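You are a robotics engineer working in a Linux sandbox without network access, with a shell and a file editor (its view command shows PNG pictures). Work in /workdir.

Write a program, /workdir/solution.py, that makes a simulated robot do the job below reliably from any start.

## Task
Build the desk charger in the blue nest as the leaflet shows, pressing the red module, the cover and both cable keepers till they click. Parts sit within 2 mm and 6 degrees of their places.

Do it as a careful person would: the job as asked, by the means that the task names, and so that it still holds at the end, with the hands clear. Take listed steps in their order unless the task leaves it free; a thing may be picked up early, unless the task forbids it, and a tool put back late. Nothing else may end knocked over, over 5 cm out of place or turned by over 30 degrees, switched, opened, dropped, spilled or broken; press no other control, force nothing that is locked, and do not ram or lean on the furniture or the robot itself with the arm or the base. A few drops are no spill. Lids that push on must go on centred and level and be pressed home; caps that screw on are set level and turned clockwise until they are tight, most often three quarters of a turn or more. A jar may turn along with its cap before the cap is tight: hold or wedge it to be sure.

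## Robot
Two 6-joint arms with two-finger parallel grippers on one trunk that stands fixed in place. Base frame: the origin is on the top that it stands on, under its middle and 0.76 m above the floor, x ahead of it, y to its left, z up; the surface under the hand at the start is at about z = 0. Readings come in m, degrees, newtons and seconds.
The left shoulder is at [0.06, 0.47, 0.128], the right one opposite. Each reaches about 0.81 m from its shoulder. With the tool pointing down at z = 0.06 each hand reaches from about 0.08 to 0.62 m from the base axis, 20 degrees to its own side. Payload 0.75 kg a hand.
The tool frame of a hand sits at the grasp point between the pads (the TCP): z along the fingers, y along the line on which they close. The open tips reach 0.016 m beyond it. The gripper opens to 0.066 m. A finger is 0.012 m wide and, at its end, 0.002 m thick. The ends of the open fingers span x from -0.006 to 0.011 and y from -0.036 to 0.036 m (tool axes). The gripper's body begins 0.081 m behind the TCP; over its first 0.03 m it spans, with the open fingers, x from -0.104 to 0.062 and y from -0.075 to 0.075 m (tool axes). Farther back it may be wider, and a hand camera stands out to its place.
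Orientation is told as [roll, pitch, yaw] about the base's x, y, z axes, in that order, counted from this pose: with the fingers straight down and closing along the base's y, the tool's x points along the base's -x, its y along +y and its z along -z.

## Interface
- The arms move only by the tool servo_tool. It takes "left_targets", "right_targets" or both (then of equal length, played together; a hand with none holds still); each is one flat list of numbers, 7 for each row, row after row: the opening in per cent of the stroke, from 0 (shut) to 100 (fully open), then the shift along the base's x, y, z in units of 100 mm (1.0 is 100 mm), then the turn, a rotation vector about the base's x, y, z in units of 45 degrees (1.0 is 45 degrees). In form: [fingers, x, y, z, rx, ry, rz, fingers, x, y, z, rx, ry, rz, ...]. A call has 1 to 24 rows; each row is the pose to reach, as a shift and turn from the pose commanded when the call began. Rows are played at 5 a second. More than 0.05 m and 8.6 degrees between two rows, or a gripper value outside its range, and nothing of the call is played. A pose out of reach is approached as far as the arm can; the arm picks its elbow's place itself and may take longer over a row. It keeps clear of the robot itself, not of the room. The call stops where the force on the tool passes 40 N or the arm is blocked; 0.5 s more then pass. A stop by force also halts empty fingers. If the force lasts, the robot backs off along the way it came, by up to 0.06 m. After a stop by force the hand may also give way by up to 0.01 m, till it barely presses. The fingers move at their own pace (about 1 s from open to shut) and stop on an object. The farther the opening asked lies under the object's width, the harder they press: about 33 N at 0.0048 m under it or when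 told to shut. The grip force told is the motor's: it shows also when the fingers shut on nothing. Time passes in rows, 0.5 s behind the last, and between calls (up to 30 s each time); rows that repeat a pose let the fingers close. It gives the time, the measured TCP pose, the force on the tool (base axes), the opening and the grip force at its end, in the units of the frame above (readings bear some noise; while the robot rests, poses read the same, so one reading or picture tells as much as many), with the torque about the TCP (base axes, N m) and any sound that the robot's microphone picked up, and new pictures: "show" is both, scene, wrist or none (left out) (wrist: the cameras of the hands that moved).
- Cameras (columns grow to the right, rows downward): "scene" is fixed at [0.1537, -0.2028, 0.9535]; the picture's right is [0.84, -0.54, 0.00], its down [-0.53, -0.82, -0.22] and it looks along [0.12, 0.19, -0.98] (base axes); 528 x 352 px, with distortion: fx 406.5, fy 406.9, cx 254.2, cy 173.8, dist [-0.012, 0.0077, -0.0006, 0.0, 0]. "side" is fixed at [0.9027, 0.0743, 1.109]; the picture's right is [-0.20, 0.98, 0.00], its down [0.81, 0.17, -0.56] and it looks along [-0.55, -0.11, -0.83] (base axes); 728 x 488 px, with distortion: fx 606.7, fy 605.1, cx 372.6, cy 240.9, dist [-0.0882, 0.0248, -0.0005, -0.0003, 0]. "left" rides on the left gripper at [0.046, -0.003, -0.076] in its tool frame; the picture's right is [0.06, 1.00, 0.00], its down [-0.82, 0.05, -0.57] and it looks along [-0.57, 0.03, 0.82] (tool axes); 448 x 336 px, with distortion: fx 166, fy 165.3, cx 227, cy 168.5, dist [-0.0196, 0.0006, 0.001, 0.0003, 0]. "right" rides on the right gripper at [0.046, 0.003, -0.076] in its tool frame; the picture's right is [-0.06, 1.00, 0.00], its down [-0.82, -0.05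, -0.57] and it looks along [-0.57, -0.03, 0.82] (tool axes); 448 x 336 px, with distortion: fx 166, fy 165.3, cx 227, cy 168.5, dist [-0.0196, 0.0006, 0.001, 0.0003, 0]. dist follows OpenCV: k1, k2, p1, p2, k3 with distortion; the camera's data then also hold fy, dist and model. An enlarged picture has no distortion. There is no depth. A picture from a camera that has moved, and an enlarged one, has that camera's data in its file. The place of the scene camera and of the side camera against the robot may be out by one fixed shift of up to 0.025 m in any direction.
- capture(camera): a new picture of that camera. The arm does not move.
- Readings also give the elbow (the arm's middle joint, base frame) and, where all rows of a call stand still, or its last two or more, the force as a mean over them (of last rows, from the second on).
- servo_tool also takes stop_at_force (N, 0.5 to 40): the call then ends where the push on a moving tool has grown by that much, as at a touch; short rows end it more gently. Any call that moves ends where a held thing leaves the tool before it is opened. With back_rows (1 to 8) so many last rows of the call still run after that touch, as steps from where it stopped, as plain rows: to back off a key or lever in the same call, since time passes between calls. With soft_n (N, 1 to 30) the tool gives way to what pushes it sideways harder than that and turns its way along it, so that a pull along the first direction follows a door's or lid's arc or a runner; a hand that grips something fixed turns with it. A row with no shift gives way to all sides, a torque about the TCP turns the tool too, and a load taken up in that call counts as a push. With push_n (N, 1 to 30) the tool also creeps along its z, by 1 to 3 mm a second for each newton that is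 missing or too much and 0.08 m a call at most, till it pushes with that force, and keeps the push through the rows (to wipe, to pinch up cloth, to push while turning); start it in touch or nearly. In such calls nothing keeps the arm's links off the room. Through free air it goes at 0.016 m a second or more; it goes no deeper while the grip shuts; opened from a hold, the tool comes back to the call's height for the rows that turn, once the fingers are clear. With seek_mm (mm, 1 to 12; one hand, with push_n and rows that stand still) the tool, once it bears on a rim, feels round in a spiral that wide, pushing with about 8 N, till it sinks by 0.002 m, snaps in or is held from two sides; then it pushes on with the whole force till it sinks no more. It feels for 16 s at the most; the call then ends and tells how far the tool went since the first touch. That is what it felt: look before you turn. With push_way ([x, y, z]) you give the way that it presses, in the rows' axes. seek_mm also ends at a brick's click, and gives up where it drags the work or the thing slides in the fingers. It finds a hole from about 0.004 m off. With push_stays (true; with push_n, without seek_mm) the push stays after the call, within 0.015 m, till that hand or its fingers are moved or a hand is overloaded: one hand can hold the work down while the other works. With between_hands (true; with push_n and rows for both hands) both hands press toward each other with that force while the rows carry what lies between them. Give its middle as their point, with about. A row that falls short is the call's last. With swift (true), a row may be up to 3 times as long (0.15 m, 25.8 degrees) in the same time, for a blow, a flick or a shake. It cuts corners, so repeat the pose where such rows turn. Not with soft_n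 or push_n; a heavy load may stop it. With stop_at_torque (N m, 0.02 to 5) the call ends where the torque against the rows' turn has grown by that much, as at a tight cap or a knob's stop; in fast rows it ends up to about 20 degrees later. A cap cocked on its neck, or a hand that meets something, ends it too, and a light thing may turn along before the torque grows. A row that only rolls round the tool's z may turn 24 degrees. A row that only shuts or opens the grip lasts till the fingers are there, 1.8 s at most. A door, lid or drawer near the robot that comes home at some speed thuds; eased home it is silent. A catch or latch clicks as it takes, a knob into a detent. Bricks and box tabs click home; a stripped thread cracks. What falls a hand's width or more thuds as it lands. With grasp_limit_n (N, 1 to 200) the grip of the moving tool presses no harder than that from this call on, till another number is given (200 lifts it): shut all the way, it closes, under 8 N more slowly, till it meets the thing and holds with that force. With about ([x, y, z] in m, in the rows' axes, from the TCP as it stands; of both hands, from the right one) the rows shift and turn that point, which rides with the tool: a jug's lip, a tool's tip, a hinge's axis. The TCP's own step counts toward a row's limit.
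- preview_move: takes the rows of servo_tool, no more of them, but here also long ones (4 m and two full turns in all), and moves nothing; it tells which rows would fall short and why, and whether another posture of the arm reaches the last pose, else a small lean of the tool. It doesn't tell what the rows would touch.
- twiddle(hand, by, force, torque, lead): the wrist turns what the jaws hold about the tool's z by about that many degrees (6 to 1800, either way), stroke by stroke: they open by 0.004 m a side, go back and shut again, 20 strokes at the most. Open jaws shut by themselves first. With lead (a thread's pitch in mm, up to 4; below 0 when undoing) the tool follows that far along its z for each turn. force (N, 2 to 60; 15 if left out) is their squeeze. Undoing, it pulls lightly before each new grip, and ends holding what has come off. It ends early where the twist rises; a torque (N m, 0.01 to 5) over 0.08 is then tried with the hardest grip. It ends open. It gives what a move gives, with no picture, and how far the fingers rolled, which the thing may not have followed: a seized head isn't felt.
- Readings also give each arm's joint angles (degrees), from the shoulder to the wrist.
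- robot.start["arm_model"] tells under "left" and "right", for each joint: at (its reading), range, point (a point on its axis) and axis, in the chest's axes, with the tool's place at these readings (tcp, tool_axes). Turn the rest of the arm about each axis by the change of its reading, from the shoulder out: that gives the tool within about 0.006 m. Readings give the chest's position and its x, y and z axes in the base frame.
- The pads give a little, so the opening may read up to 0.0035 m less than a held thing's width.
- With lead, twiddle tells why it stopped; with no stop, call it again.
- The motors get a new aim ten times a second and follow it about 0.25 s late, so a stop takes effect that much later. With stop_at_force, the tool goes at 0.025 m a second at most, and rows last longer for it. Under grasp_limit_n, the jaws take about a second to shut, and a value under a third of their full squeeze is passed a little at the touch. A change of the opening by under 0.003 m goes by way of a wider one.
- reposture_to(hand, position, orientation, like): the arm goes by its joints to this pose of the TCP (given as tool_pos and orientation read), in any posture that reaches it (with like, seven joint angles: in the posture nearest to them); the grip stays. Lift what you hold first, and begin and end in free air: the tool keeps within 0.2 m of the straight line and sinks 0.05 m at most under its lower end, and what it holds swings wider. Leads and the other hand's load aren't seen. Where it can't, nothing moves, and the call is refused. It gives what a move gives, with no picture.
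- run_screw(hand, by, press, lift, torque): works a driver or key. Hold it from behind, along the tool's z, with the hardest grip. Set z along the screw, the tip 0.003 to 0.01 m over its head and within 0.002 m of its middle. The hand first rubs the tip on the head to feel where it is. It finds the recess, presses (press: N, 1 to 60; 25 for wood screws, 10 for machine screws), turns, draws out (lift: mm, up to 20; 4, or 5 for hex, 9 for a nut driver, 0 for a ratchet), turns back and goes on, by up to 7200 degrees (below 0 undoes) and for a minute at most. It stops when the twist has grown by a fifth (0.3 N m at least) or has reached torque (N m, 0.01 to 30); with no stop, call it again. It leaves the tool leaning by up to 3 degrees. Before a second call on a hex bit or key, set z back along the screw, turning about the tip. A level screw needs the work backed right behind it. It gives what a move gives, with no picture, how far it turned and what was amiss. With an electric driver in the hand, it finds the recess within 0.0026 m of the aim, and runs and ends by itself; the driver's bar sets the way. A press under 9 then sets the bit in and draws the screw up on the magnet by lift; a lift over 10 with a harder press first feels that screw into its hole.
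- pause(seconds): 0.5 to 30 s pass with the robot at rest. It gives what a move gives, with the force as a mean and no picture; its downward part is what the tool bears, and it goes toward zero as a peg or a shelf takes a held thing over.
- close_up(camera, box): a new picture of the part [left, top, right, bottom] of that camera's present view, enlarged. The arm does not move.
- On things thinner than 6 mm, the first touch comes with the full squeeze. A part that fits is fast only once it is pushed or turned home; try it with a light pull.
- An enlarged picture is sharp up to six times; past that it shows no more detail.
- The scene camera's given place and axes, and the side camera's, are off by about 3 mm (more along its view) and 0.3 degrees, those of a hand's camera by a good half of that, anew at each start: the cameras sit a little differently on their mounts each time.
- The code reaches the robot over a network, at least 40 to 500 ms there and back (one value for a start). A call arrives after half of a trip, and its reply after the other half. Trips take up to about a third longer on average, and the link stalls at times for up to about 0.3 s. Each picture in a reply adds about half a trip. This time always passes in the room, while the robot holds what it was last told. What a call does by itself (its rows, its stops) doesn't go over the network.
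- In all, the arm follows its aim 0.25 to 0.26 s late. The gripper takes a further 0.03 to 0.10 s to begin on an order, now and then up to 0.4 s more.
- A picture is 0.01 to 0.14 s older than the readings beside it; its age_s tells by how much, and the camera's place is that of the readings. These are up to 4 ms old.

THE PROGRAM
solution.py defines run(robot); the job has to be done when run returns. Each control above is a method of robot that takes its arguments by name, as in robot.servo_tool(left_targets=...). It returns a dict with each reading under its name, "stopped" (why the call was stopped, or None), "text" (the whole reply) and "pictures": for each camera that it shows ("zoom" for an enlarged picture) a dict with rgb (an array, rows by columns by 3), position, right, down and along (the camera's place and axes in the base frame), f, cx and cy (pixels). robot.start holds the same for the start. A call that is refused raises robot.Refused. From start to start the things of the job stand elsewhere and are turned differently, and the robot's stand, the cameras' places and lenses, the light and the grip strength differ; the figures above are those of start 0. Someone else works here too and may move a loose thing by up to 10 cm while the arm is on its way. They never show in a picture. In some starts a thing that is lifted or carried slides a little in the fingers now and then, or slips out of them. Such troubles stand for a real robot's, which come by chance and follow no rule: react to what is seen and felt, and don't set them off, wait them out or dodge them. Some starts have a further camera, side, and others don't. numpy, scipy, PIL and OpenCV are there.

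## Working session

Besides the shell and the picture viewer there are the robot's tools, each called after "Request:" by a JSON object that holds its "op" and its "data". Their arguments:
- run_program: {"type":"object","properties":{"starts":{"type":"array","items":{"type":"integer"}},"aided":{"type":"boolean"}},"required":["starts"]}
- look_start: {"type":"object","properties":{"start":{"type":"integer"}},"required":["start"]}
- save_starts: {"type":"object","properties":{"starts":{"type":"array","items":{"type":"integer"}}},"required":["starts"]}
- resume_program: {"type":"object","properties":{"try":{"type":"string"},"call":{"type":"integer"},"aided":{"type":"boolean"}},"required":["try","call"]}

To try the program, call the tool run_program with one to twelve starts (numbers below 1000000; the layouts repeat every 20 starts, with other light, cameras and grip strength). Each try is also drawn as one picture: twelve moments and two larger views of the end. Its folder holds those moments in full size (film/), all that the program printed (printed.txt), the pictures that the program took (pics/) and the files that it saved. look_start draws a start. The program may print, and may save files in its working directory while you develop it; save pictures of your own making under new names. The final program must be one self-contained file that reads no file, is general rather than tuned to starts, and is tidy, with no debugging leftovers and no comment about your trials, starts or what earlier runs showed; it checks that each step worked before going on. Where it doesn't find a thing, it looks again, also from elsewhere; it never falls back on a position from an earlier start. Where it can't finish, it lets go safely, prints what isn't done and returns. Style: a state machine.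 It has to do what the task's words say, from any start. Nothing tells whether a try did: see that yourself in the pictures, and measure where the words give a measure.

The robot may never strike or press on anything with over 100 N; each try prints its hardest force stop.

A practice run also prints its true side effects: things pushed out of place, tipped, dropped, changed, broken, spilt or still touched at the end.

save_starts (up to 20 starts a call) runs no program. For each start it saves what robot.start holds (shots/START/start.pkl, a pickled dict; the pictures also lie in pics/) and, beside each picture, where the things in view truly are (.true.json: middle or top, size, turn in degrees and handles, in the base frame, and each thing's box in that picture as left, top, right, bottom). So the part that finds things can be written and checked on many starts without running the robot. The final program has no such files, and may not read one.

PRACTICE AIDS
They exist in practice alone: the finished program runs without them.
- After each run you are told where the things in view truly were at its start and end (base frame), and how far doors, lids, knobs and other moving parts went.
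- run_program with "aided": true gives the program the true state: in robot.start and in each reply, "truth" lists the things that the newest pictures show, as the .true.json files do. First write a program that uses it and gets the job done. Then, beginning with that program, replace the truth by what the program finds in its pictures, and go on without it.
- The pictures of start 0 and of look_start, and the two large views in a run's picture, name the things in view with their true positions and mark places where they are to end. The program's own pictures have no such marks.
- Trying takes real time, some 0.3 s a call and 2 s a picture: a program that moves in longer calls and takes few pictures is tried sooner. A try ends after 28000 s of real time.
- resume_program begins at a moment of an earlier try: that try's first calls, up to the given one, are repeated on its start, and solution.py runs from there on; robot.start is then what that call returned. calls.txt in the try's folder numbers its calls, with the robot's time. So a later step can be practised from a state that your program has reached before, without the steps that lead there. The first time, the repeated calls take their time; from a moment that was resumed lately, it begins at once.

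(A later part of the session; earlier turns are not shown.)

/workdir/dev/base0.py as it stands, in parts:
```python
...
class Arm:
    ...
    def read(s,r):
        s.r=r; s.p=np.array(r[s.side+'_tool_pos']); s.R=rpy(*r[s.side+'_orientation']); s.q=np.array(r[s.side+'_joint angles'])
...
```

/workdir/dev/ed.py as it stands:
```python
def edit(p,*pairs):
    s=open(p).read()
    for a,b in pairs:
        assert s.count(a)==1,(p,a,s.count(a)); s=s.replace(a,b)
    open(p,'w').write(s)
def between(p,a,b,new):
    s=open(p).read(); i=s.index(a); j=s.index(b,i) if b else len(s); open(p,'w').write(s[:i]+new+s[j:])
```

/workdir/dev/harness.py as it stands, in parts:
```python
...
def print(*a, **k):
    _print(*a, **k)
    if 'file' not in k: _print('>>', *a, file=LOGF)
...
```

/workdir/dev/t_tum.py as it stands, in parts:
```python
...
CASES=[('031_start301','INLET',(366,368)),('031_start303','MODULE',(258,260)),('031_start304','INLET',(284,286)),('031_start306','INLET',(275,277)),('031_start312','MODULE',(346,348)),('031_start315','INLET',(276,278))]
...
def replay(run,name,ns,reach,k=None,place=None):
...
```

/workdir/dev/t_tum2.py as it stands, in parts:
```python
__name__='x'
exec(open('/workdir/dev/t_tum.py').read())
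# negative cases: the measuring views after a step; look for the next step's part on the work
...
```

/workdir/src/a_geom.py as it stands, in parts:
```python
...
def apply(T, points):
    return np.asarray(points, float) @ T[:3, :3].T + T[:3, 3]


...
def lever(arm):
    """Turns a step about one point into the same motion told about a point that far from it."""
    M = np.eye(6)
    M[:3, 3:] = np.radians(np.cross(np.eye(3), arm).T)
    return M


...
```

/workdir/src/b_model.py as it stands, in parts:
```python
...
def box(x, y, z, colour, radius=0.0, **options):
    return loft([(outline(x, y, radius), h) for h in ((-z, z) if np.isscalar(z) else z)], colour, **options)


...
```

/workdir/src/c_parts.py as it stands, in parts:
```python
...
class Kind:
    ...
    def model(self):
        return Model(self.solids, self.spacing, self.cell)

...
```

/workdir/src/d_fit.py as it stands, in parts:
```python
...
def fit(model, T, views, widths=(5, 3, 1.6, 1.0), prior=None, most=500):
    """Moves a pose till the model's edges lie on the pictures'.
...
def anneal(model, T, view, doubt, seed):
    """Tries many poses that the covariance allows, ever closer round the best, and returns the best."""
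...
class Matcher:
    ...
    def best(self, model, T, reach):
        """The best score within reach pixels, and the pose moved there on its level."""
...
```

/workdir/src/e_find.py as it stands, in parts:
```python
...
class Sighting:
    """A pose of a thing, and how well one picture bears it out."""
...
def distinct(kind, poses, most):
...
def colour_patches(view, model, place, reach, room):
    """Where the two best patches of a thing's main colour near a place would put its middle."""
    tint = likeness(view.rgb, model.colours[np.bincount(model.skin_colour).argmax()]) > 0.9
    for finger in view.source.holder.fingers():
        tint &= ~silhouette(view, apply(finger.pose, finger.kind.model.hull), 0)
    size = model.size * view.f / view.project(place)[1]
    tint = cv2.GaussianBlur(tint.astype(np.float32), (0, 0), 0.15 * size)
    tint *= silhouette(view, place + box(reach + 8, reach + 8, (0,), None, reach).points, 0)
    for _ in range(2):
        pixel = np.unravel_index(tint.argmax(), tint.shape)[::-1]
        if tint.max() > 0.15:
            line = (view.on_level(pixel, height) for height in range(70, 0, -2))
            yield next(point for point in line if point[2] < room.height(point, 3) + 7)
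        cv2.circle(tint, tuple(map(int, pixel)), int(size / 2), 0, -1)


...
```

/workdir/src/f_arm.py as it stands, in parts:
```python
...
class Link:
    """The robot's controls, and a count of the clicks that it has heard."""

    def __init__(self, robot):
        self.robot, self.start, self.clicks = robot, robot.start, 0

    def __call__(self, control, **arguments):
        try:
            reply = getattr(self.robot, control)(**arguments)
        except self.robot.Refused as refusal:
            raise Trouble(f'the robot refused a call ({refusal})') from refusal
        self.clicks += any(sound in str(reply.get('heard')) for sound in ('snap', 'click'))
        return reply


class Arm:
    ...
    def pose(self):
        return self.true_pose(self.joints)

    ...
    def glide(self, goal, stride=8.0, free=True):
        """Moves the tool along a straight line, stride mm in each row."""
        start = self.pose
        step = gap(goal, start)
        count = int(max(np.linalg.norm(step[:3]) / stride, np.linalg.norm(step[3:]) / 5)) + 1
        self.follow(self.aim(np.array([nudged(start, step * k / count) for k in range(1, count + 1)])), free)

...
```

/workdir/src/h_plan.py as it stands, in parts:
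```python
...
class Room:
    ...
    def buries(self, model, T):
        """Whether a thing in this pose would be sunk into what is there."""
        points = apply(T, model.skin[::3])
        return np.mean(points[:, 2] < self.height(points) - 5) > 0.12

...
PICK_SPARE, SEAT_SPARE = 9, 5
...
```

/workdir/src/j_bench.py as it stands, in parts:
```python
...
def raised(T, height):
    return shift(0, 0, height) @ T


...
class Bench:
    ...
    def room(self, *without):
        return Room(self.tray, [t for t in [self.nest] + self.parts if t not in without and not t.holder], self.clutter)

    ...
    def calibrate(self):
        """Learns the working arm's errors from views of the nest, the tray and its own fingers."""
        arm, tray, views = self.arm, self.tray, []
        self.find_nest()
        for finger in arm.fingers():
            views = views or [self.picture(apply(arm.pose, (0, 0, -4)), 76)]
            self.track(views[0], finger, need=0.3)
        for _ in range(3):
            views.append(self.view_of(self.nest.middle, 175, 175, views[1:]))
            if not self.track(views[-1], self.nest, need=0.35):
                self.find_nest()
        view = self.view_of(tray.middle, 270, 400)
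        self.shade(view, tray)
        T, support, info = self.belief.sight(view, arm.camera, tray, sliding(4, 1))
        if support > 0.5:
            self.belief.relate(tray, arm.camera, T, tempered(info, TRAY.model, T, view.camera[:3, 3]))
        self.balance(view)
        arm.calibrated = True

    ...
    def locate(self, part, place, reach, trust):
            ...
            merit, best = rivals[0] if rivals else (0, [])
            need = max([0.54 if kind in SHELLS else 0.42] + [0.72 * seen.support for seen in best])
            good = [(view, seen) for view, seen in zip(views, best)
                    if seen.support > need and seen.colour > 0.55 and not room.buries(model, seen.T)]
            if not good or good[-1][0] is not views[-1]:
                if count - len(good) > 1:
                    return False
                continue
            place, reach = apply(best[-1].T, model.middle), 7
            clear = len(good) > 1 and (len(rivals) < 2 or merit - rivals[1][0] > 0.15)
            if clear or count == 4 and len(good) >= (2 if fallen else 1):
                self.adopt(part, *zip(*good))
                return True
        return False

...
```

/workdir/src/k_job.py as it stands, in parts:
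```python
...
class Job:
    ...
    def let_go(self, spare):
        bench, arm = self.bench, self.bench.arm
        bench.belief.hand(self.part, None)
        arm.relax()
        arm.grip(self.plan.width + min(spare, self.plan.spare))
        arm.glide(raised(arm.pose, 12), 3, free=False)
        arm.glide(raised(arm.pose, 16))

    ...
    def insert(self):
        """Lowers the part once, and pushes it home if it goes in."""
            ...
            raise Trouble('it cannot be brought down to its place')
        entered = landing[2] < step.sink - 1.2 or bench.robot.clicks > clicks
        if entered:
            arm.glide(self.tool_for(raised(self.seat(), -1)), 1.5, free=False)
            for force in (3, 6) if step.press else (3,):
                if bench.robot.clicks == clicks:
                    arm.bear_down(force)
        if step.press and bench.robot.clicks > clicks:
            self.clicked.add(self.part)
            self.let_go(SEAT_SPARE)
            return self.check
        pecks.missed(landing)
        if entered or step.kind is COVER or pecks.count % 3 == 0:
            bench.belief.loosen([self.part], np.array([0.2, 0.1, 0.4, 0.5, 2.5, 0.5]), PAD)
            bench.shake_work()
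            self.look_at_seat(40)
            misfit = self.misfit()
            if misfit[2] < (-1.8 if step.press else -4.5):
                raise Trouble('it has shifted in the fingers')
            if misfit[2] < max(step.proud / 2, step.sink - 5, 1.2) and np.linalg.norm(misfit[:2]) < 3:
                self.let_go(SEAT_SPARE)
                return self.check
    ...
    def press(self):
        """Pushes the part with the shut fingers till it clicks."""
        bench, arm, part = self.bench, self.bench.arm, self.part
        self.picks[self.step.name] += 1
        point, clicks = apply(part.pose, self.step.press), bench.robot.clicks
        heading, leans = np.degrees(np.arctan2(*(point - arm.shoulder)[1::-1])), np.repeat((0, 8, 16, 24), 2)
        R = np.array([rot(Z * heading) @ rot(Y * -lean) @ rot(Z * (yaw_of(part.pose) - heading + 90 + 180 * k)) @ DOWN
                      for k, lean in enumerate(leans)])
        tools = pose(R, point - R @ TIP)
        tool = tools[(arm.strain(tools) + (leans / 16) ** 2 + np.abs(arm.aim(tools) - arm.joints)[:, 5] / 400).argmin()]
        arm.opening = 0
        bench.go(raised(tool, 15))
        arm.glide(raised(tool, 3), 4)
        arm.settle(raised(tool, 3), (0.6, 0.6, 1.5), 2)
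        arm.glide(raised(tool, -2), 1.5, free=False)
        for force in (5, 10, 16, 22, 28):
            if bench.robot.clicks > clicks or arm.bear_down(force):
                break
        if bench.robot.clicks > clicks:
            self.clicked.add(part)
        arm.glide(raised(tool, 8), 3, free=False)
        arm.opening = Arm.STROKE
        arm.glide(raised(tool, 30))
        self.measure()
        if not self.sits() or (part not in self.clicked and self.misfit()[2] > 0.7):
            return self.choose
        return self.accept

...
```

```bash
cd /workdir; export OMP_NUM_THREADS=1 OPENBLAS_NUM_THREADS=1; python - <<'E'
import sys; sys.path.insert(0,'dev')
from ed import *
edit('src/f_arm.py',
('''    """The robot's controls, and a count of the clicks that it has heard."""''','''    """The robot's controls, and a count of the clicks that it has heard, less the catches that popped open."""'''),
('''        self.clicks += any(sound in str(reply.get('heard')) for sound in ('snap', 'click'))
''','''        heard = str(reply.get('heard'))
        self.clicks += ('snap' in heard or 'click' in heard) - ('pop' in heard)
'''))
edit('src/k_job.py',
('''            self.clicked.add(self.part)
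            self.let_go(SEAT_SPARE)
            return self.check
''','''            self.let_go(SEAT_SPARE)
            if bench.robot.clicks > clicks:
                self.clicked.add(self.part)
            return self.check
'''),
('''        if bench.robot.clicks > clicks:
            self.clicked.add(part)
        arm.glide(raised(tool, 8), 3, free=False)
''','''        arm.glide(raised(tool, 8), 3, free=False)
        if bench.robot.clicks > clicks:
            self.clicked.add(part)
'''))
edit('src/e_find.py',
('''box(reach + 8, reach + 8, (0,), None, reach)''','''box(reach + 8, reach + 8, (-10, 25), None, reach)'''),
('''    for _ in range(2):
        pixel''','''    for _ in range(3):
        pixel'''),
('''Where the two best patches''','''Where the best patches'''))
edit('src/j_bench.py',
('''            place, reach = apply(best[-1].T, model.middle), 7
''','''            if not fallen or best[-1].score > 0.15:
                place, reach = apply(best[-1].T, model.middle), 7
'''))
E
cat > /tmp/t.py <<'E'
__name__='x'
exec(open('/workdir/dev/t_tum.py').read())
replay('032_start306','INLET',(281,),65)
for run,name,ns in CASES: replay(run,name,ns,65 if run[-3:]=='306' else 45)
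E
python /tmp/t.py
```

```text
start306:281 INLE [137. 118.  18.] y178 t84  | +0 s0.49 m0.09 d0.02 g0 8s
start301:368 INLE [223.  19.  40.] y92 t40  | +2 s0.69 m0.72 d0.30 g1 | +2 s0.69,0.58 m1.13 d0.38 g2 12s
start303:260 MODU [158. -87.  36.] y160 t35  | +2 s0.54 m0.24 d0.05 g1 | +0 s0.53,0.37 m0.34 d0.26 g1 6s
start304:286 INLE [143. -38.  43.] y-179 t38  | +5 s0.64 m0.51 d0.12 g1 | +0 s0.64,0.69 m1.18 d0.38 g2 12s
start306:277 INLE [171. 126.  51.] y-61 t89  | +2 s0.42 m0.05 d0.01 g1 | +2 s0.45,0.26 m-0.10 d0.10 g1 13s
start312:348 MODU [201. -60.  24.] y-67 t87  | +3 s0.66 m0.45 d0.84 g1 | +2 s0.66,0.49 m0.66 d0.01 g2 5s
start315:278 INLE [ 163. -134.   38.] y-117 t35  | +4 s0.51 m0.23 d0.01 g1 | +5 s0.65,0.59 m1.03 d0.49 g2 11s
```

```bash
cd /workdir; export OMP_NUM_THREADS=1 OPENBLAS_NUM_THREADS=1; python - <<'E'
import sys; sys.path.insert(0,'dev')
from ed import *
between('src/e_find.py','    ranked = [matcher.best(model, pose(R, spot','def weighed','''    hold, found = np.diag([0.02] * 3 + [0.005] * 3), []
    for spot in colour_patches(view, model, place, reach, room):
        ranked = sorted((matcher.best(model, pose(R, spot - R @ model.middle), size / 5) for R in ways), key=lambda match: -match[0])
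        for seed, T in enumerate(distinct(kind, [T for _, T in ranked], 14)):
            swing = lever(T[:3, 3] - apply(T, model.middle)) * (2, 2, 4, 7, 7, 7)
            fits = [fit(model, T, [view], widths, (T, hold), 300),
                    fit(model, anneal(model, T, view, swing @ swing.T, seed), [view], widths[-3:], (T, hold), 300)]
            found.append(Sighting(view, model, max(fits, key=lambda result: result[1])[0]))
    return [seen for seen in found if seen.score > 0.05 and not room.buries(model, seen.T)]


''')
E
cat > /tmp/t.py <<'E'
__name__='x'
exec(open('/workdir/dev/t_tum.py').read())
old=colour_patches
def colour_patches(*a):
    r=list(old(*a)); print('   ',np.array(r).round().tolist()); return r
replay('032_start306','INLET',(281,),65)
for run,name,ns in CASES: replay(run,name,ns,65 if run[-3:]=='306' else 45)
E
python /tmp/t.py
```

```text
    [[167.0, 94.0, 34.0], [127.0, 154.0, 6.0], [174.0, 138.0, 38.0]]
start306:281 INLE [166. 138.  37.] y120 t164  | +1 s0.47 m0.07 d0.00 g1 8s
    [[228.0, 11.0, 28.0], [207.0, 21.0, 42.0], [241.0, 4.0, 42.0]]
    [[216.0, 14.0, 28.0], [217.0, 1.0, 50.0], [236.0, 19.0, 28.0]]
start301:368 INLE [222.  16.  38.] y99 t39  | +4 s0.69 m0.72 d0.30 g1 | +4 s0.69,0.53 m0.96 d0.24 g2 13s
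    [[163.0, -84.0, 36.0], [155.0, -100.0, 36.0]]
    [[167.0, -85.0, 52.0], [160.0, -99.0, 52.0]]
start303:260 MODU [158. -87.  36.] y160 t35  | +1 s0.53 m0.23 d0.04 g1 | +0 s0.53,0.37 m0.34 d0.26 g1 7s
    [[149.0, -34.0, 30.0], [175.0, -37.0, 50.0], [163.0, -18.0, 36.0]]
    [[148.0, -46.0, 28.0], [163.0, -44.0, 50.0], [133.0, -27.0, 42.0]]
start304:286 INLE [143. -39.  43.] y-179 t38  | +9 s0.64 m0.51 d0.12 g1 | +3 s0.64,0.69 m1.18 d0.38 g2 13s
    [[285.0, 103.0, 6.0], [163.0, 104.0, 50.0], [176.0, 124.0, 50.0]]
    [[172.0, 95.0, 38.0], [172.0, 58.0, 6.0], [249.0, 132.0, 42.0]]
start306:277 INLE [242. 126.  46.] y-96 t0  | +2 s0.36 m0.06 d0.00 g0 | +3 s0.53,0.56 m1.01 d0.55 g2 16s
    [[194.0, -53.0, 28.0]]
    [[200.0, -41.0, 50.0]]
start312:348 MODU [201. -58.  24.] y91 t91  | +3 s0.66 m0.45 d0.84 g1 | +1 s0.67,0.49 m0.66 d1.17 g2 5s
    [[165.0, -127.0, 28.0], [164.0, -182.0, 6.0], [151.0, -141.0, 28.0]]
    [[156.0, -134.0, 28.0], [170.0, -113.0, 50.0], [184.0, -134.0, 38.0]]
start315:278 INLE [ 163. -134.   38.] y-117 t35  | +4 s0.51 m0.23 d0.01 g1 | +6 s0.65,0.59 m1.03 d0.49 g2 13s
```

```bash
cd /workdir; ls; ls src dev runs 2>/dev/null | head -100; wc -l src/*.py
```

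```text
bak
dev
pics
runs
shots
solution.py
src
start0
dev:
P.json
base0.py
cad.py
cad2.py
cad_bak1.py
cal.py
data7.py
e1.py
e2.py
e3.py
e4.py
e5.py
e6.py
e7.py
ed.py
fake.py
faults.py
harness.py
ins.py
lab.py
lay0.pkl
lay1.pkl
lay10.pkl
lay11.pkl
lay12.pkl
lay13.pkl
lay14.pkl
lay15.pkl
lay16.pkl
lay17.pkl
lay18.pkl
lay19.pkl
lay2.pkl
lay3.pkl
lay4.pkl
lay5.pkl
lay6.pkl
lay7.pkl
lay8.pkl
lay9.pkl
lg.sh
mk.py
mont.py
mv.py
nest_poses.pkl
pano7.py
pecks.py
pole.py
rep.py
sink.py
slips.py
stat.py
t3.py
t6.py
t7.py
t_fit.py
t_fix.py
t_lay.py
t_loc.py
t_pano.py
t_plan.py
t_plan2.py
t_rec.py
t_rel.py
t_scan.py
t_slip.py
t_slip2.py
t_tum.py
t_tum2.py
tr.py
tune.py
tune2.py
x1.py
x2.py
x3.py
x4.py

runs:
003_start0
004_start1
005_start1
006_start1
007_start0
007_start14
007_start3
007_start8
008_start0
008_start3
009_start0
009_start7
010_start3
011_start0
011_start7
012_start3
012_start7
013_start7
014_start7
015_start2
015_start3
   100 src/a_geom.py
   187 src/b_model.py
   150 src/c_parts.py
   248 src/d_fit.py
   247 src/e_find.py
   216 src/f_arm.py
   195 src/g_belief.py
   284 src/h_plan.py
   432 src/j_bench.py
   498 src/k_job.py
  2557 total
```

```bash
cd /workdir; cp -r src bak/src_k; cat src/a_geom.py src/b_model.py src/c_parts.py
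```

```text
"""Builds the desk charger in the blue nest.

Lengths are in mm and angles in degrees unless said otherwise; a pose is a 4x4 matrix.
"""
import collections
import functools
import itertools

import cv2
import numpy as np
from scipy.spatial import ConvexHull
from scipy.spatial.transform import Rotation

cv2.setNumThreads(1)

# ---------------------------------------------------------------- poses

X, Y, Z = np.eye(3)
DOWN = np.diag([-1.0, 1.0, -1.0])


def unit(v):
    return v / (np.linalg.norm(v, axis=-1, keepdims=True) + 1e-12)


def rot(vector):
    return cv2.Rodrigues(np.radians(np.array(vector, float)))[0]


def rotvec(R):
    return Rotation.from_matrix(R).as_rotvec(degrees=True)


def angle(R):
    return float(np.degrees(np.arccos(np.clip((np.trace(R[:3, :3]) - 1) / 2, -1, 1))))


def spin(axis, degrees):
    """The rotations about one axis by an array of angles."""
    cross = np.cross(axis, -np.eye(3))
    a = np.radians(degrees)[..., None, None]
    return np.eye(3) + np.sin(a) * cross + (1 - np.cos(a)) * (cross @ cross)


def pose(R=np.eye(3), p=(0, 0, 0)):
    T = np.zeros(max(np.shape(R)[:-2], np.shape(p)[:-1], key=len) + (4, 4))
    T[..., :3, :3], T[..., :3, 3], T[..., 3, 3] = R, p, 1
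    return T


def shift(x, y, z):
    return pose(p=(x, y, z))


def turn(axis, degrees):
    return pose(rot(np.asarray(axis, float) * degrees))


def inv(T):
    return pose(T[:3, :3].T, -T[:3, :3].T @ T[:3, 3])


def apply(T, points):
    return np.asarray(points, float) @ T[:3, :3].T + T[:3, 3]


def nudged(T, step):
    """T shifted by step[:3] and turned about its origin by step[3:], in the outer frame's axes."""
    return pose(rot(step[3:]) @ T[:3, :3], T[:3, 3] + step[:3])


def gap(A, B):
    """The step that nudges B onto A."""
    return np.r_[A[:3, 3] - B[:3, 3], rotvec(A[:3, :3] @ B[:3, :3].T)]


def lever(arm):
    """Turns a step about one point into the same motion told about a point that far from it."""
    M = np.eye(6)
    M[:3, 3:] = np.radians(np.cross(np.eye(3), arm).T)
    return M


def both(R):
    return np.kron(np.eye(2), R[:3, :3])


def aligning(a, b):
    """The least rotation that takes direction a to direction b."""
    axis = np.cross(a, b)
    size = np.linalg.norm(axis)
    return rot((axis / size if size > 1e-9 else unit(np.cross(a, X + 2 * Y))) * np.degrees(np.arctan2(size, a @ b)))


def yaw_of(T):
    return float(np.degrees(np.arctan2(T[1, 0], T[0, 0])))


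def tilt_of(T):
    return float(np.degrees(np.arccos(np.clip(T[2, 2], -1, 1))))


# ---------------------------------------------------------------- solid models

class Solid:
    """A convex body. Without a colour it is a cut; with paint it only colours what is there."""

    def __init__(self, points, colour, fillet=0.0, paint=False):
        self.points, self.colour, self.fillet, self.paint = np.array(points, float), colour, fillet, paint

    def prepare(self):
        hull = ConvexHull(self.points)
        _, first, face = np.unique(np.round(hull.equations, 3) + 0.0, axis=0, return_index=True, return_inverse=True)
        self.planes, face = hull.equations[first], face.ravel()
        self.low, self.high = self.points.min(0), self.points.max(0)
        self.triangles = [(corners, face[i]) for i, corners in enumerate(hull.simplices)]
        self.edges = [(*np.delete(corners, k), face[i], face[j])
                      for i, corners in enumerate(hull.simplices)
                      for k, j in enumerate(hull.neighbors[i]) if face[i] < face[j]]

    def holds(self, points):
        near = np.flatnonzero(((points >= self.low - 1e-6) & (points <= self.high + 1e-6)).all(1))
        return near[(points[near] @ self.planes[:, :3].T + self.planes[:, 3] <= 1e-6).all(1)]


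def outline(u, v, radius=0.0, steps=4):
    """The corners of a rectangle with rounded corners; a number for u or v is a half width."""
    (u0, u1), (v0, v1) = [(-s, s) if np.isscalar(s) else sorted(s) for s in (u, v)]
    if not radius:
        return np.array([(u1, v1), (u0, v1), (u0, v0), (u1, v0)])
    centres = [(u1 - radius, v1 - radius), (u0 + radius, v1 - radius), (u0 + radius, v0 + radius), (u1 - radius, v0 + radius)]
    return np.array([np.add(c, radius * np.array([np.cos(a), np.sin(a)]))
                     for k, c in enumerate(centres) for a in np.pi / 2 * (k + np.linspace(0, 1, steps + 1))])


def circle(u, v, radius, steps=20):
    a = np.linspace(0, 2 * np.pi, steps, endpoint=False)
    return np.c_[u + radius * np.cos(a), v + radius * np.sin(a)]


def loft(layers, colour, axis=2, **options):
    """The solid through (outline, height) layers stacked along an axis."""
    return Solid(np.vstack([np.insert(shape, axis, height, axis=1) for shape, height in layers]), colour, **options)


def box(x, y, z, colour, radius=0.0, **options):
    return loft([(outline(x, y, radius), h) for h in ((-z, z) if np.isscalar(z) else z)], colour, **options)


def lathe(x, y, profile, colour, steps=20, **options):
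    return loft([(circle(x, y, r, steps), h) for r, h in profile], colour, **options)


class Model:
    """Solids laid over one another in order, with samples of the edges and faces that result."""

    RING = np.radians(np.arange(2.5, 360, 5))

    def __init__(self, solids, spacing, cell):
        self.solids, self.spacing, self.cell = solids, spacing, cell
        for solid in solids:
            solid.prepare()
        self.colours = sorted({s.colour for s in solids if s.colour})
        corners = np.vstack([s.points for s in solids if s.colour and not s.paint])
        self.hull = corners[ConvexHull(corners).vertices]
        self.low, self.high = corners.min(0), corners.max(0)
        self.size = float(np.linalg.norm(self.high - self.low))
        self.middle = (self.low + self.high) / 2
        self.sample_edges(spacing)
        self.sample_faces(spacing * 1.5)
        self.fill_grid()

    def material(self, points):
        """The index of each point's colour, or -1 in the air."""
        found = np.full(len(points), -1, np.int8)
        for solid in self.solids:
            inside = solid.holds(points)
            if solid.paint:
                inside = inside[found[inside] >= 0]
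            found[inside] = self.colours.index(solid.colour) if solid.colour else -1
        return found

    def sample_edges(self, spacing):
        rows = []
        for s, solid in enumerate(self.solids):
            for a, b, f, g in solid.edges:
                length = np.linalg.norm(solid.points[a] - solid.points[b])
                count = max(1, round(length / spacing))
                if length > 0.15:
                    rows += [(*(solid.points[a] * (1 - t) + solid.points[b] * t), *(solid.points[b] - solid.points[a]) / length,
                              *solid.planes[f, :3], *solid.planes[g, :3], length / count, solid.fillet, s, a, b, t)
                             for t in (np.arange(count) + 0.5) / count]
        rows = np.array(rows)
        point, along, u = rows[:, 0:3], rows[:, 3:6], rows[:, 6:9]
        v = np.cross(along, u)

        def around(a):
            return np.cos(a)[..., None] * u[:, None] + np.sin(a)[..., None] * v[:, None]

        ring = self.material((point[:, None] + 0.12 * around(self.RING[None])).reshape(-1, 3)).reshape(len(rows), -1)
        air = ring < 0
        begins, ends = air & ~np.roll(air, 1, 1), air & ~np.roll(air, -1, 1)
        first, last, each = begins.argmax(1), ends.argmax(1), np.arange(len(rows))
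        sides = np.c_[ring[each, first - 1], ring[each, (last + 1) % len(self.RING)]]
        bend = air.sum(1) * 5 - 180
        normals = around(np.c_[self.RING[first] + np.radians(87.5), self.RING[last] - np.radians(87.5)])
        crease = (np.abs(bend) > 33) | (sides[:, 0] != sides[:, 1])
        keep = (begins.sum(1) == 1) & (crease | (bend > 7))
        _, once = np.unique(np.round(point[keep] / 0.1), axis=0, return_index=True)
        keep = np.flatnonzero(keep)[np.sort(once)]
        self.point, self.along, self.normals = point[keep], along[keep], normals[keep]
        self.crease, self.convex, self.sides = crease[keep], bend[keep] > 7, sides[keep]
        self.length = rows[keep, 12]
        self.fillet = rows[keep, 13] * (bend[keep] > 33)
        self.origin = rows[keep, 14:]

    def sample_faces(self, spacing):
        points, normals, faces = [], [], []
        for s, solid in enumerate(self.solids):
            for corners, face in solid.triangles if not solid.paint else ():
                a, b, c = solid.points[corners]
                k = np.arange(int(np.linalg.norm(np.cross(b - a, c - a)) / 2 / spacing ** 2 + 0.7))
                uv = (0.5 + np.outer(k + 1, (0.7548776662, 0.5698402910))) % 1
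                uv[uv.sum(1) > 1] = 1 - uv[uv.sum(1) > 1]
                points.append(a + uv @ [b - a, c - a])
                normals.append(np.tile(solid.planes[face, :3] * (1 if solid.colour else -1), (len(k), 1)))
                faces.append(np.full(len(k), s * 1000 + face))
        points, normals, faces = np.vstack(points), np.vstack(normals), np.concatenate(faces)
        inner = self.material(points - 0.05 * normals)
        keep = (inner >= 0) & (self.material(points + 0.05 * normals) < 0)
        self.skin, self.skin_normal, self.skin_colour = points[keep], normals[keep], inner[keep]

    def fill_grid(self):
        shape = np.ceil((self.high - self.low) / self.cell).astype(int) + 2
        self.corner = self.low - self.cell
        self.grid = np.zeros(shape, bool)
        for solid in self.solids:
            if solid.paint:
                continue
            low = np.clip(((solid.low - self.corner) / self.cell).astype(int), 0, shape - 1)
            high = np.clip(((solid.high - self.corner) / self.cell).astype(int) + 1, 1, shape)
            cells = np.stack(np.mgrid[low[0]:high[0], low[1]:high[1], low[2]:high[2]], -1).reshape(-1, 3)
            for chunk in np.array_split(cells, len(cells) // 50000 + 1):
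                self.grid[tuple(chunk[solid.holds(self.corner + (chunk + 0.5) * self.cell)].T)] = bool(solid.colour)

    def filled(self, points):
        cells = ((points - self.corner) / self.cell).astype(np.int32)
        np.clip(cells, 0, np.array(self.grid.shape) - 1, out=cells)
        return self.grid[cells[..., 0], cells[..., 1], cells[..., 2]]

    def hides(self, points, eye):
        """Whether the model lies between each point and the eye, both in the model's frame."""
        ray = unit(eye - points) + 1e-9
        a, b = (self.low - points) / ray, (self.high - points) / ray
        enter = np.maximum(np.minimum(a, b).max(1), 1.5 * self.cell)
        leave = np.minimum(np.maximum(a, b).min(1), np.linalg.norm(eye - points, axis=1))
        hit = np.zeros(len(points), bool)
        through = np.flatnonzero(leave > enter)
        if len(through):
            span = (leave - enter)[through]
            steps = np.linspace(0, 1, int(np.clip(span.max() / (2 * self.cell), 4, 60)), dtype=np.float32)
            reach = (enter[through, None] + span[:, None] * steps).astype(np.float32)
            path = points[through, None].astype(np.float32) + reach[..., None] * ray[through, None].astype(np.float32)
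            hit[through] = self.filled(path).any(1)
        return hit

    def edges_seen(self, eye):
        """The indices of the edge samples that show from the eye, their places, which are outlines,
        the way out of the model at each, and the colours that show beside them."""
        ray = unit(eye - self.point)
        facing = np.einsum('nkj,nj->nk', self.normals, ray)
        rim = self.convex & ((facing > 0).sum(1) == 1)
        seen = np.flatnonzero(rim | (self.crease & (facing > 0).all(1)))
        normals, ray, rim = self.normals[seen], ray[seen], rim[seen]
        middle = unit(normals.sum(1))
        grazing = unit(np.cross(self.along[seen], ray))
        grazing *= np.sign((grazing * middle).sum(1))[:, None]
        outward = np.where(rim[:, None], grazing, middle)
        depth = 1 / np.maximum((middle * normals[:, 0]).sum(1), 0.3)
        points = self.point[seen] + self.fillet[seen, None] * (outward - middle * depth[:, None])
        clear = ~self.hides(self.point[seen] + self.cell * outward, eye)
        colours = np.where(facing[seen] > 0, self.sides[seen], self.sides[seen, ::-1])
        return seen[clear], points[clear], rim[clear], outward[clear], colours[clear]

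    def faces_seen(self, eye):
        seen = np.flatnonzero((self.skin_normal * unit(eye - self.skin)).sum(1) > 0.2)
        return seen[~self.hides(self.skin[seen] + self.cell * self.skin_normal[seen], eye)]


# ---------------------------------------------------------------- the things of the job

SIDES = (-1, 1)
NEST_FLOOR, TRAY_TOP = 16.0, 12.0


def nest_solids():
    pocket = outline(56.6, 29.5, 4.9)
    return [box(80, 45, (0, 12.3), 'steel', fillet=0.4), box(68.45, 39.35, (12.3, 21), 'navy', 4.1, fillet=0.4),
            loft([(pocket, NEST_FLOOR), (pocket, 21)], None), loft([(pocket, 17.6), (outline(58.2, 31.2, 4.9), 21)], None)]


def tray_solids():
    return [box(175, 100, (0, TRAY_TOP), 'steel', 8, fillet=0.5)]


def housing_solids():
    solids = [box(56, 29, (0, 20), 'white', 4.65, fillet=0.5), box(53.1, 26.1, (6.3, 20), None, 2.3),
              box(39.3, 26.1, (3.2, 6.3), None), box((-56, -53.1), 11.05, (6.3, 20), None)]
    for s in SIDES:
        solids += [box((53.1, 56), (4.55 * s, 21.55 * s), (6.3, 20), None), box(34.85, (15.85 * s, 22.25 * s), (3.2, 6.3), 'white')]
    return solids + [lathe(31.1 * s, -18, [(1.95, 6.3), (1.95, 10.9), (0.55, 14.8)], 'white', 12) for s in SIDES]


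def board_solids():
    holes = [(-31, -18, 2.4), (31, -18, 2.4), (27, 4, 2.4), (-1, -10, 1.45), (-1, 10, 1.45)]
    chips = [(-16, 18, 3, 1.5, 'black'), (21, -12, 2, 2, 'black'), (-18, -18, 2.5, 2, 'black'),
             (12, 18, 0.85, 1.5, 'gold'), (29, -9, 0.8, 1.5, 'gold'), (-10, -18, 0.8, 1.5, 'gold')]
    solids = [box(36, 23, (0, 1.6), 'green', 2.1)]
    solids += [box((x - a, x + a), (y - a, y + a), (0, 1.6), None) for x, y, a in holes]
    solids += [box((x - a, x + a), (y - b, y + b), (1.6, 2.2), colour) for x, y, a, b, colour in chips]
    solids += [box((-28.9, -13.1), (5.4 * s, 10.9 * s), (1.6, 20.85), 'yellow', fillet=1) for s in SIDES]
    solids += [box((-31.85, -10.15), 5.4, (1.6, 21.25), 'black'), box((9.5, 16.5), 11.95, (1.6, 6.55), 'black'),
               box((11.62, 14.38), 9.55, (1.6, 6.55), None)]
    for x in (-31, 22, 31):
        solids += [lathe(x, 18, [(3.3, 1.6), (3.3, 12.5)], 'black', 16, fillet=0.5),
                   lathe(x, 18, [(2.9, 12.2), (2.9, 12.5)], 'metal', 16, paint=True)]
    return solids


def guide_solids():
    return [lathe(0, 0, [(6, 3.9), (6, 26)], 'mint', 24, fillet=0.4), lathe(0, 0, [(0.65, 0), (1.85, 2.7), (1.85, 3.9)], 'mint pin', 12),
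            lathe(0, 0, [(2.5, 26), (2.5, 27.6), (0.85, 32)], 'mint tip', 12)]


def cooler_solids():
    fins = [box((1.35 * s, 5 * s), (y - 0.73, y + 0.73), (4, 26), 'metal') for s in SIDES for y in np.linspace(-14.27, 14.27, 7)]
    return [box(1.35, 15, (4, 26), 'metal')] + fins + [lathe(0, 10 * s, [(0.2, 0), (1, 2.3), (1, 4)], 'metal pin', 10) for s in SIDES]


def module_solids():
    return [box(2.95, 13, (18.1, 22), 'red', fillet=0.4), box(0.8, 13, (4.5, 18.1), 'red'), box(0.8, 9.1, (0, 4.5), 'gold')] + [
        box((0.8 * s, 2.7 * s), 8, (4.7, 16.8), 'black') for s in SIDES]


def block_solids(colour, half):
    return [box((-9.05, 3.92), half, (0, 21), colour, fillet=0.3), box((3.92, 7.7), half - 2.37, (0, 21), colour),
            box((7.7, 9.05), half, (0, 21), colour, fillet=0.3)] + [
        box((-8.2, -4.47), (3.17 * s, 4.95 * s), (20.7, 21), 'brass pad', paint=True) for s in SIDES]


def cover_solids():
    solids = [box(56, 29, (2.6, 18), 'white', 4.9, fillet=0.6), box(53.6, 26.6, (0, 16), None, 2.7), box(40, 25.8, (0, 16), 'white'),
              box((-56, -53.6), 10.9, (0, 11), None), box((23.7, 30.4), (0.65, 7.35), (16, 18), None)]
    solids += [box((53.6, 56), (4.6 * s, 21.4 * s), (0, 11), None) for s in SIDES]
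    return solids + [box((x - 2.7, x + 2.7), 5.25, (16, 18), None) for x in (-32, -8)]


def keeper_solids():
    return [box(7, 13, (2.95, 16), 'grey', 3.05, fillet=0.3), box(2.25, 4.9, (0, 2.95), 'grey peg', fillet=0.4),
            box(7, 0.96, (12, 16), None), loft([(circle(0, 12, 2.5, 14), x) for x in (-7, 7)], None, axis=0)]


def finger_solids(s):
    return [loft([(outline((-2.2, 7.9), (0.1 * s, 1.7 * s)), 16), (outline((-21.3, 17.9), (5.4 * s, 24.7 * s)), -36)], 'black')]


class Kind:
    """What is known about one sort of thing, in its own frame; z is up when it is fitted.

    rests: its axes that may point up when it lies loose.
    stands: those on which it may be put down on the way.
    turns: how many times it looks the same in a full turn about z.
    faces: for each axis along which the fingers may close, where the two faces are and
        their flat patches (u0, u1, v0, v1) in the two other axes, and a cost if they are risky.
    anchors: the points that the fingers may aim at, the best first.
    waist: the height about which it looks much the same when turned over.
    contrast: how well its edges show where the light is poor.
    """

    def __init__(self, solids, spacing, cell, rests=(Z,), stands=(Z,), turns=1, faces=None, anchors=(), waist=None, contrast=1.0):
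        self.solids, self.spacing, self.cell = solids, spacing, cell
        self.rests, self.stands, self.faces, self.anchors, self.contrast = rests, stands, faces, anchors, contrast
        self.twins = np.array([turn(Z, 360 * k / turns) for k in range(turns)])
        self.flips = [] if waist is None else [shift(0, 0, 2 * waist) @ turn(axis, 180) for axis in (X, Y)[:1 + (turns == 1)]]

    def model(self):
        return Model(self.solids, self.spacing, self.cell)

    def resting(self, R, place, floor):
        """The pose that has this rotation, its middle over the place and its lowest point on the floor."""
        middle = R @ self.model.middle
        return pose(R, (place[0] - middle[0], place[1] - middle[1], floor - (self.model.hull @ R[2]).min()))


def block_kind(colour, half):
    sides = (Z, X, -X, Y, -Y, -Z)
    return Kind(block_solids(colour, half), 1.0, 0.4, sides, sides, anchors=[(0, 0, 10.5)], waist=10.5,
                faces={0: (-9.05, 9.05, [(-half, half, 0, 21)]), 1: (-half, half, [(-9, 4, 0, 21), (7.7, 9, 0, 21)]),
                       2: (0, 21, [(-9, 9, -half, half)])})


NEST = Kind(nest_solids(), 2.5, 0.7, turns=2)
TRAY = Kind(tray_solids(), 3.0, 2.0, turns=2)
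FINGERS = {s: Kind(finger_solids(s), 1.2, 0.7) for s in SIDES}
HOUSING = Kind(housing_solids(), 2.0, 0.6, faces={1: (-29, 29, [(-50, 50, 0, 20)])},
               anchors=[(x, 0, 10) for x in (0, -20, 20, -38, 38)])
BOARD = Kind(board_solids(), 1.5, 0.5, anchors=[(-19.5, 0, 11)],
             faces={0: (-31.85, -10.15, [(-5.4, 5.4, 2, 21)]), 1: (-10.9, 10.9, [(-24.5, -13.5, 2, 20.5)])})
GUIDE = Kind(guide_solids(), 1.0, 0.4, (Z, X), (X,), 24, {1: (-6, 6, [(-4, 4, 4, 26)])}, [(0, 0, 17)], 15, 0.55)
COOLER = Kind(cooler_solids(), 1.2, 0.3, (X, Z, Y, -Z), (X, Y, -Z), 2,
              {0: (-5, 5, [(-15, 15, 4, 26)]), 1: (-15, 15, [(-5, 5, 4, 26)]), 2: (4, 26, [(-5, 5, -8, 8)])}, [(0, 0, 15)], 15)
MODULE = Kind(module_solids(), 1.0, 0.3, (X, Z, -Z), (X,), 2,
              {1: (-13, 13, [(-3, 3, 18, 22), (-1, 1, 4.5, 18)]), 2: (0, 22, [(-0.8, 0.8, -9, 9)], 4)}, [(0, 0, 15), (0, 0, 18)])
INLET, ORANGE_PORT, BLUE_PORT = block_kind('black', 13), block_kind('orange', 10.5), block_kind('blue', 10.5)
COVER = Kind(cover_solids(), 2.0, 0.6, faces={1: (-29, 29, [(-50, 50, 3, 18)])}, anchors=[(0, 0, 10)])
KEEPER = Kind(keeper_solids(), 1.0, 0.4, (Z, X, Y, -Z), (Z, X, Y, -Z), 2,
              {0: (-7, 7, [(-10, 10, 3, 16)]), 1: (-13, 13, [(-4.5, 4.5, 3, 16)])}, [(0, 0, 9.5)], 9.5)
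SHELLS, LOOK_ALIKE = (HOUSING, COVER), (COOLER, INLET, KEEPER)

# The leaflet's steps. seat is the part's pose in its base and sink how far it goes down after it
# first meets the base. press is the spot, in its own frame, that is pushed till it clicks, and
# proud how high over its seat it may stand before that.
Step = collections.namedtuple('Step', 'name kind base seat sink press proud', defaults=[None, 0.0])
STEPS = [
    Step('lower housing', HOUSING, 'nest', shift(0, 0, NEST_FLOOR), 4.6),
    Step('main board', BOARD, 'lower housing', shift(0, 0, 6.7), 8.3),
    Step('light guide', GUIDE, 'main board', shift(27, 4, -2.3), 3.9),
    Step('cooling block', COOLER, 'main board', shift(-1, 0, -2.4), 4),
    Step('red module', MODULE, 'main board', shift(13, 0, 2), 4.5, (0, 0, 22), 4.0),
    Step('mains inlet', INLET, 'lower housing', shift(-48.6, 0, 6.8) @ turn(Z, 180), 13.2),
    Step('orange port block', ORANGE_PORT, 'lower housing', shift(48.6, -13.1, 6.8), 13.2),
    Step('blue port block', BLUE_PORT, 'lower housing', shift(48.6, 13.1, 6.8), 13.2),
    Step('top cover', COVER, 'lower housing', shift(0, 0, 17.8), 6.6, (5, 0, 18), 4.0),
    Step('first cable keeper', KEEPER, 'top cover', shift(-8, 0, 15.05), 2.95, (0, 0, 16), 2.4),
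    Step('second cable keeper', KEEPER, 'top cover', shift(-32, 0, 15.05), 2.95, (0, 0, 16), 2.4),
]
```

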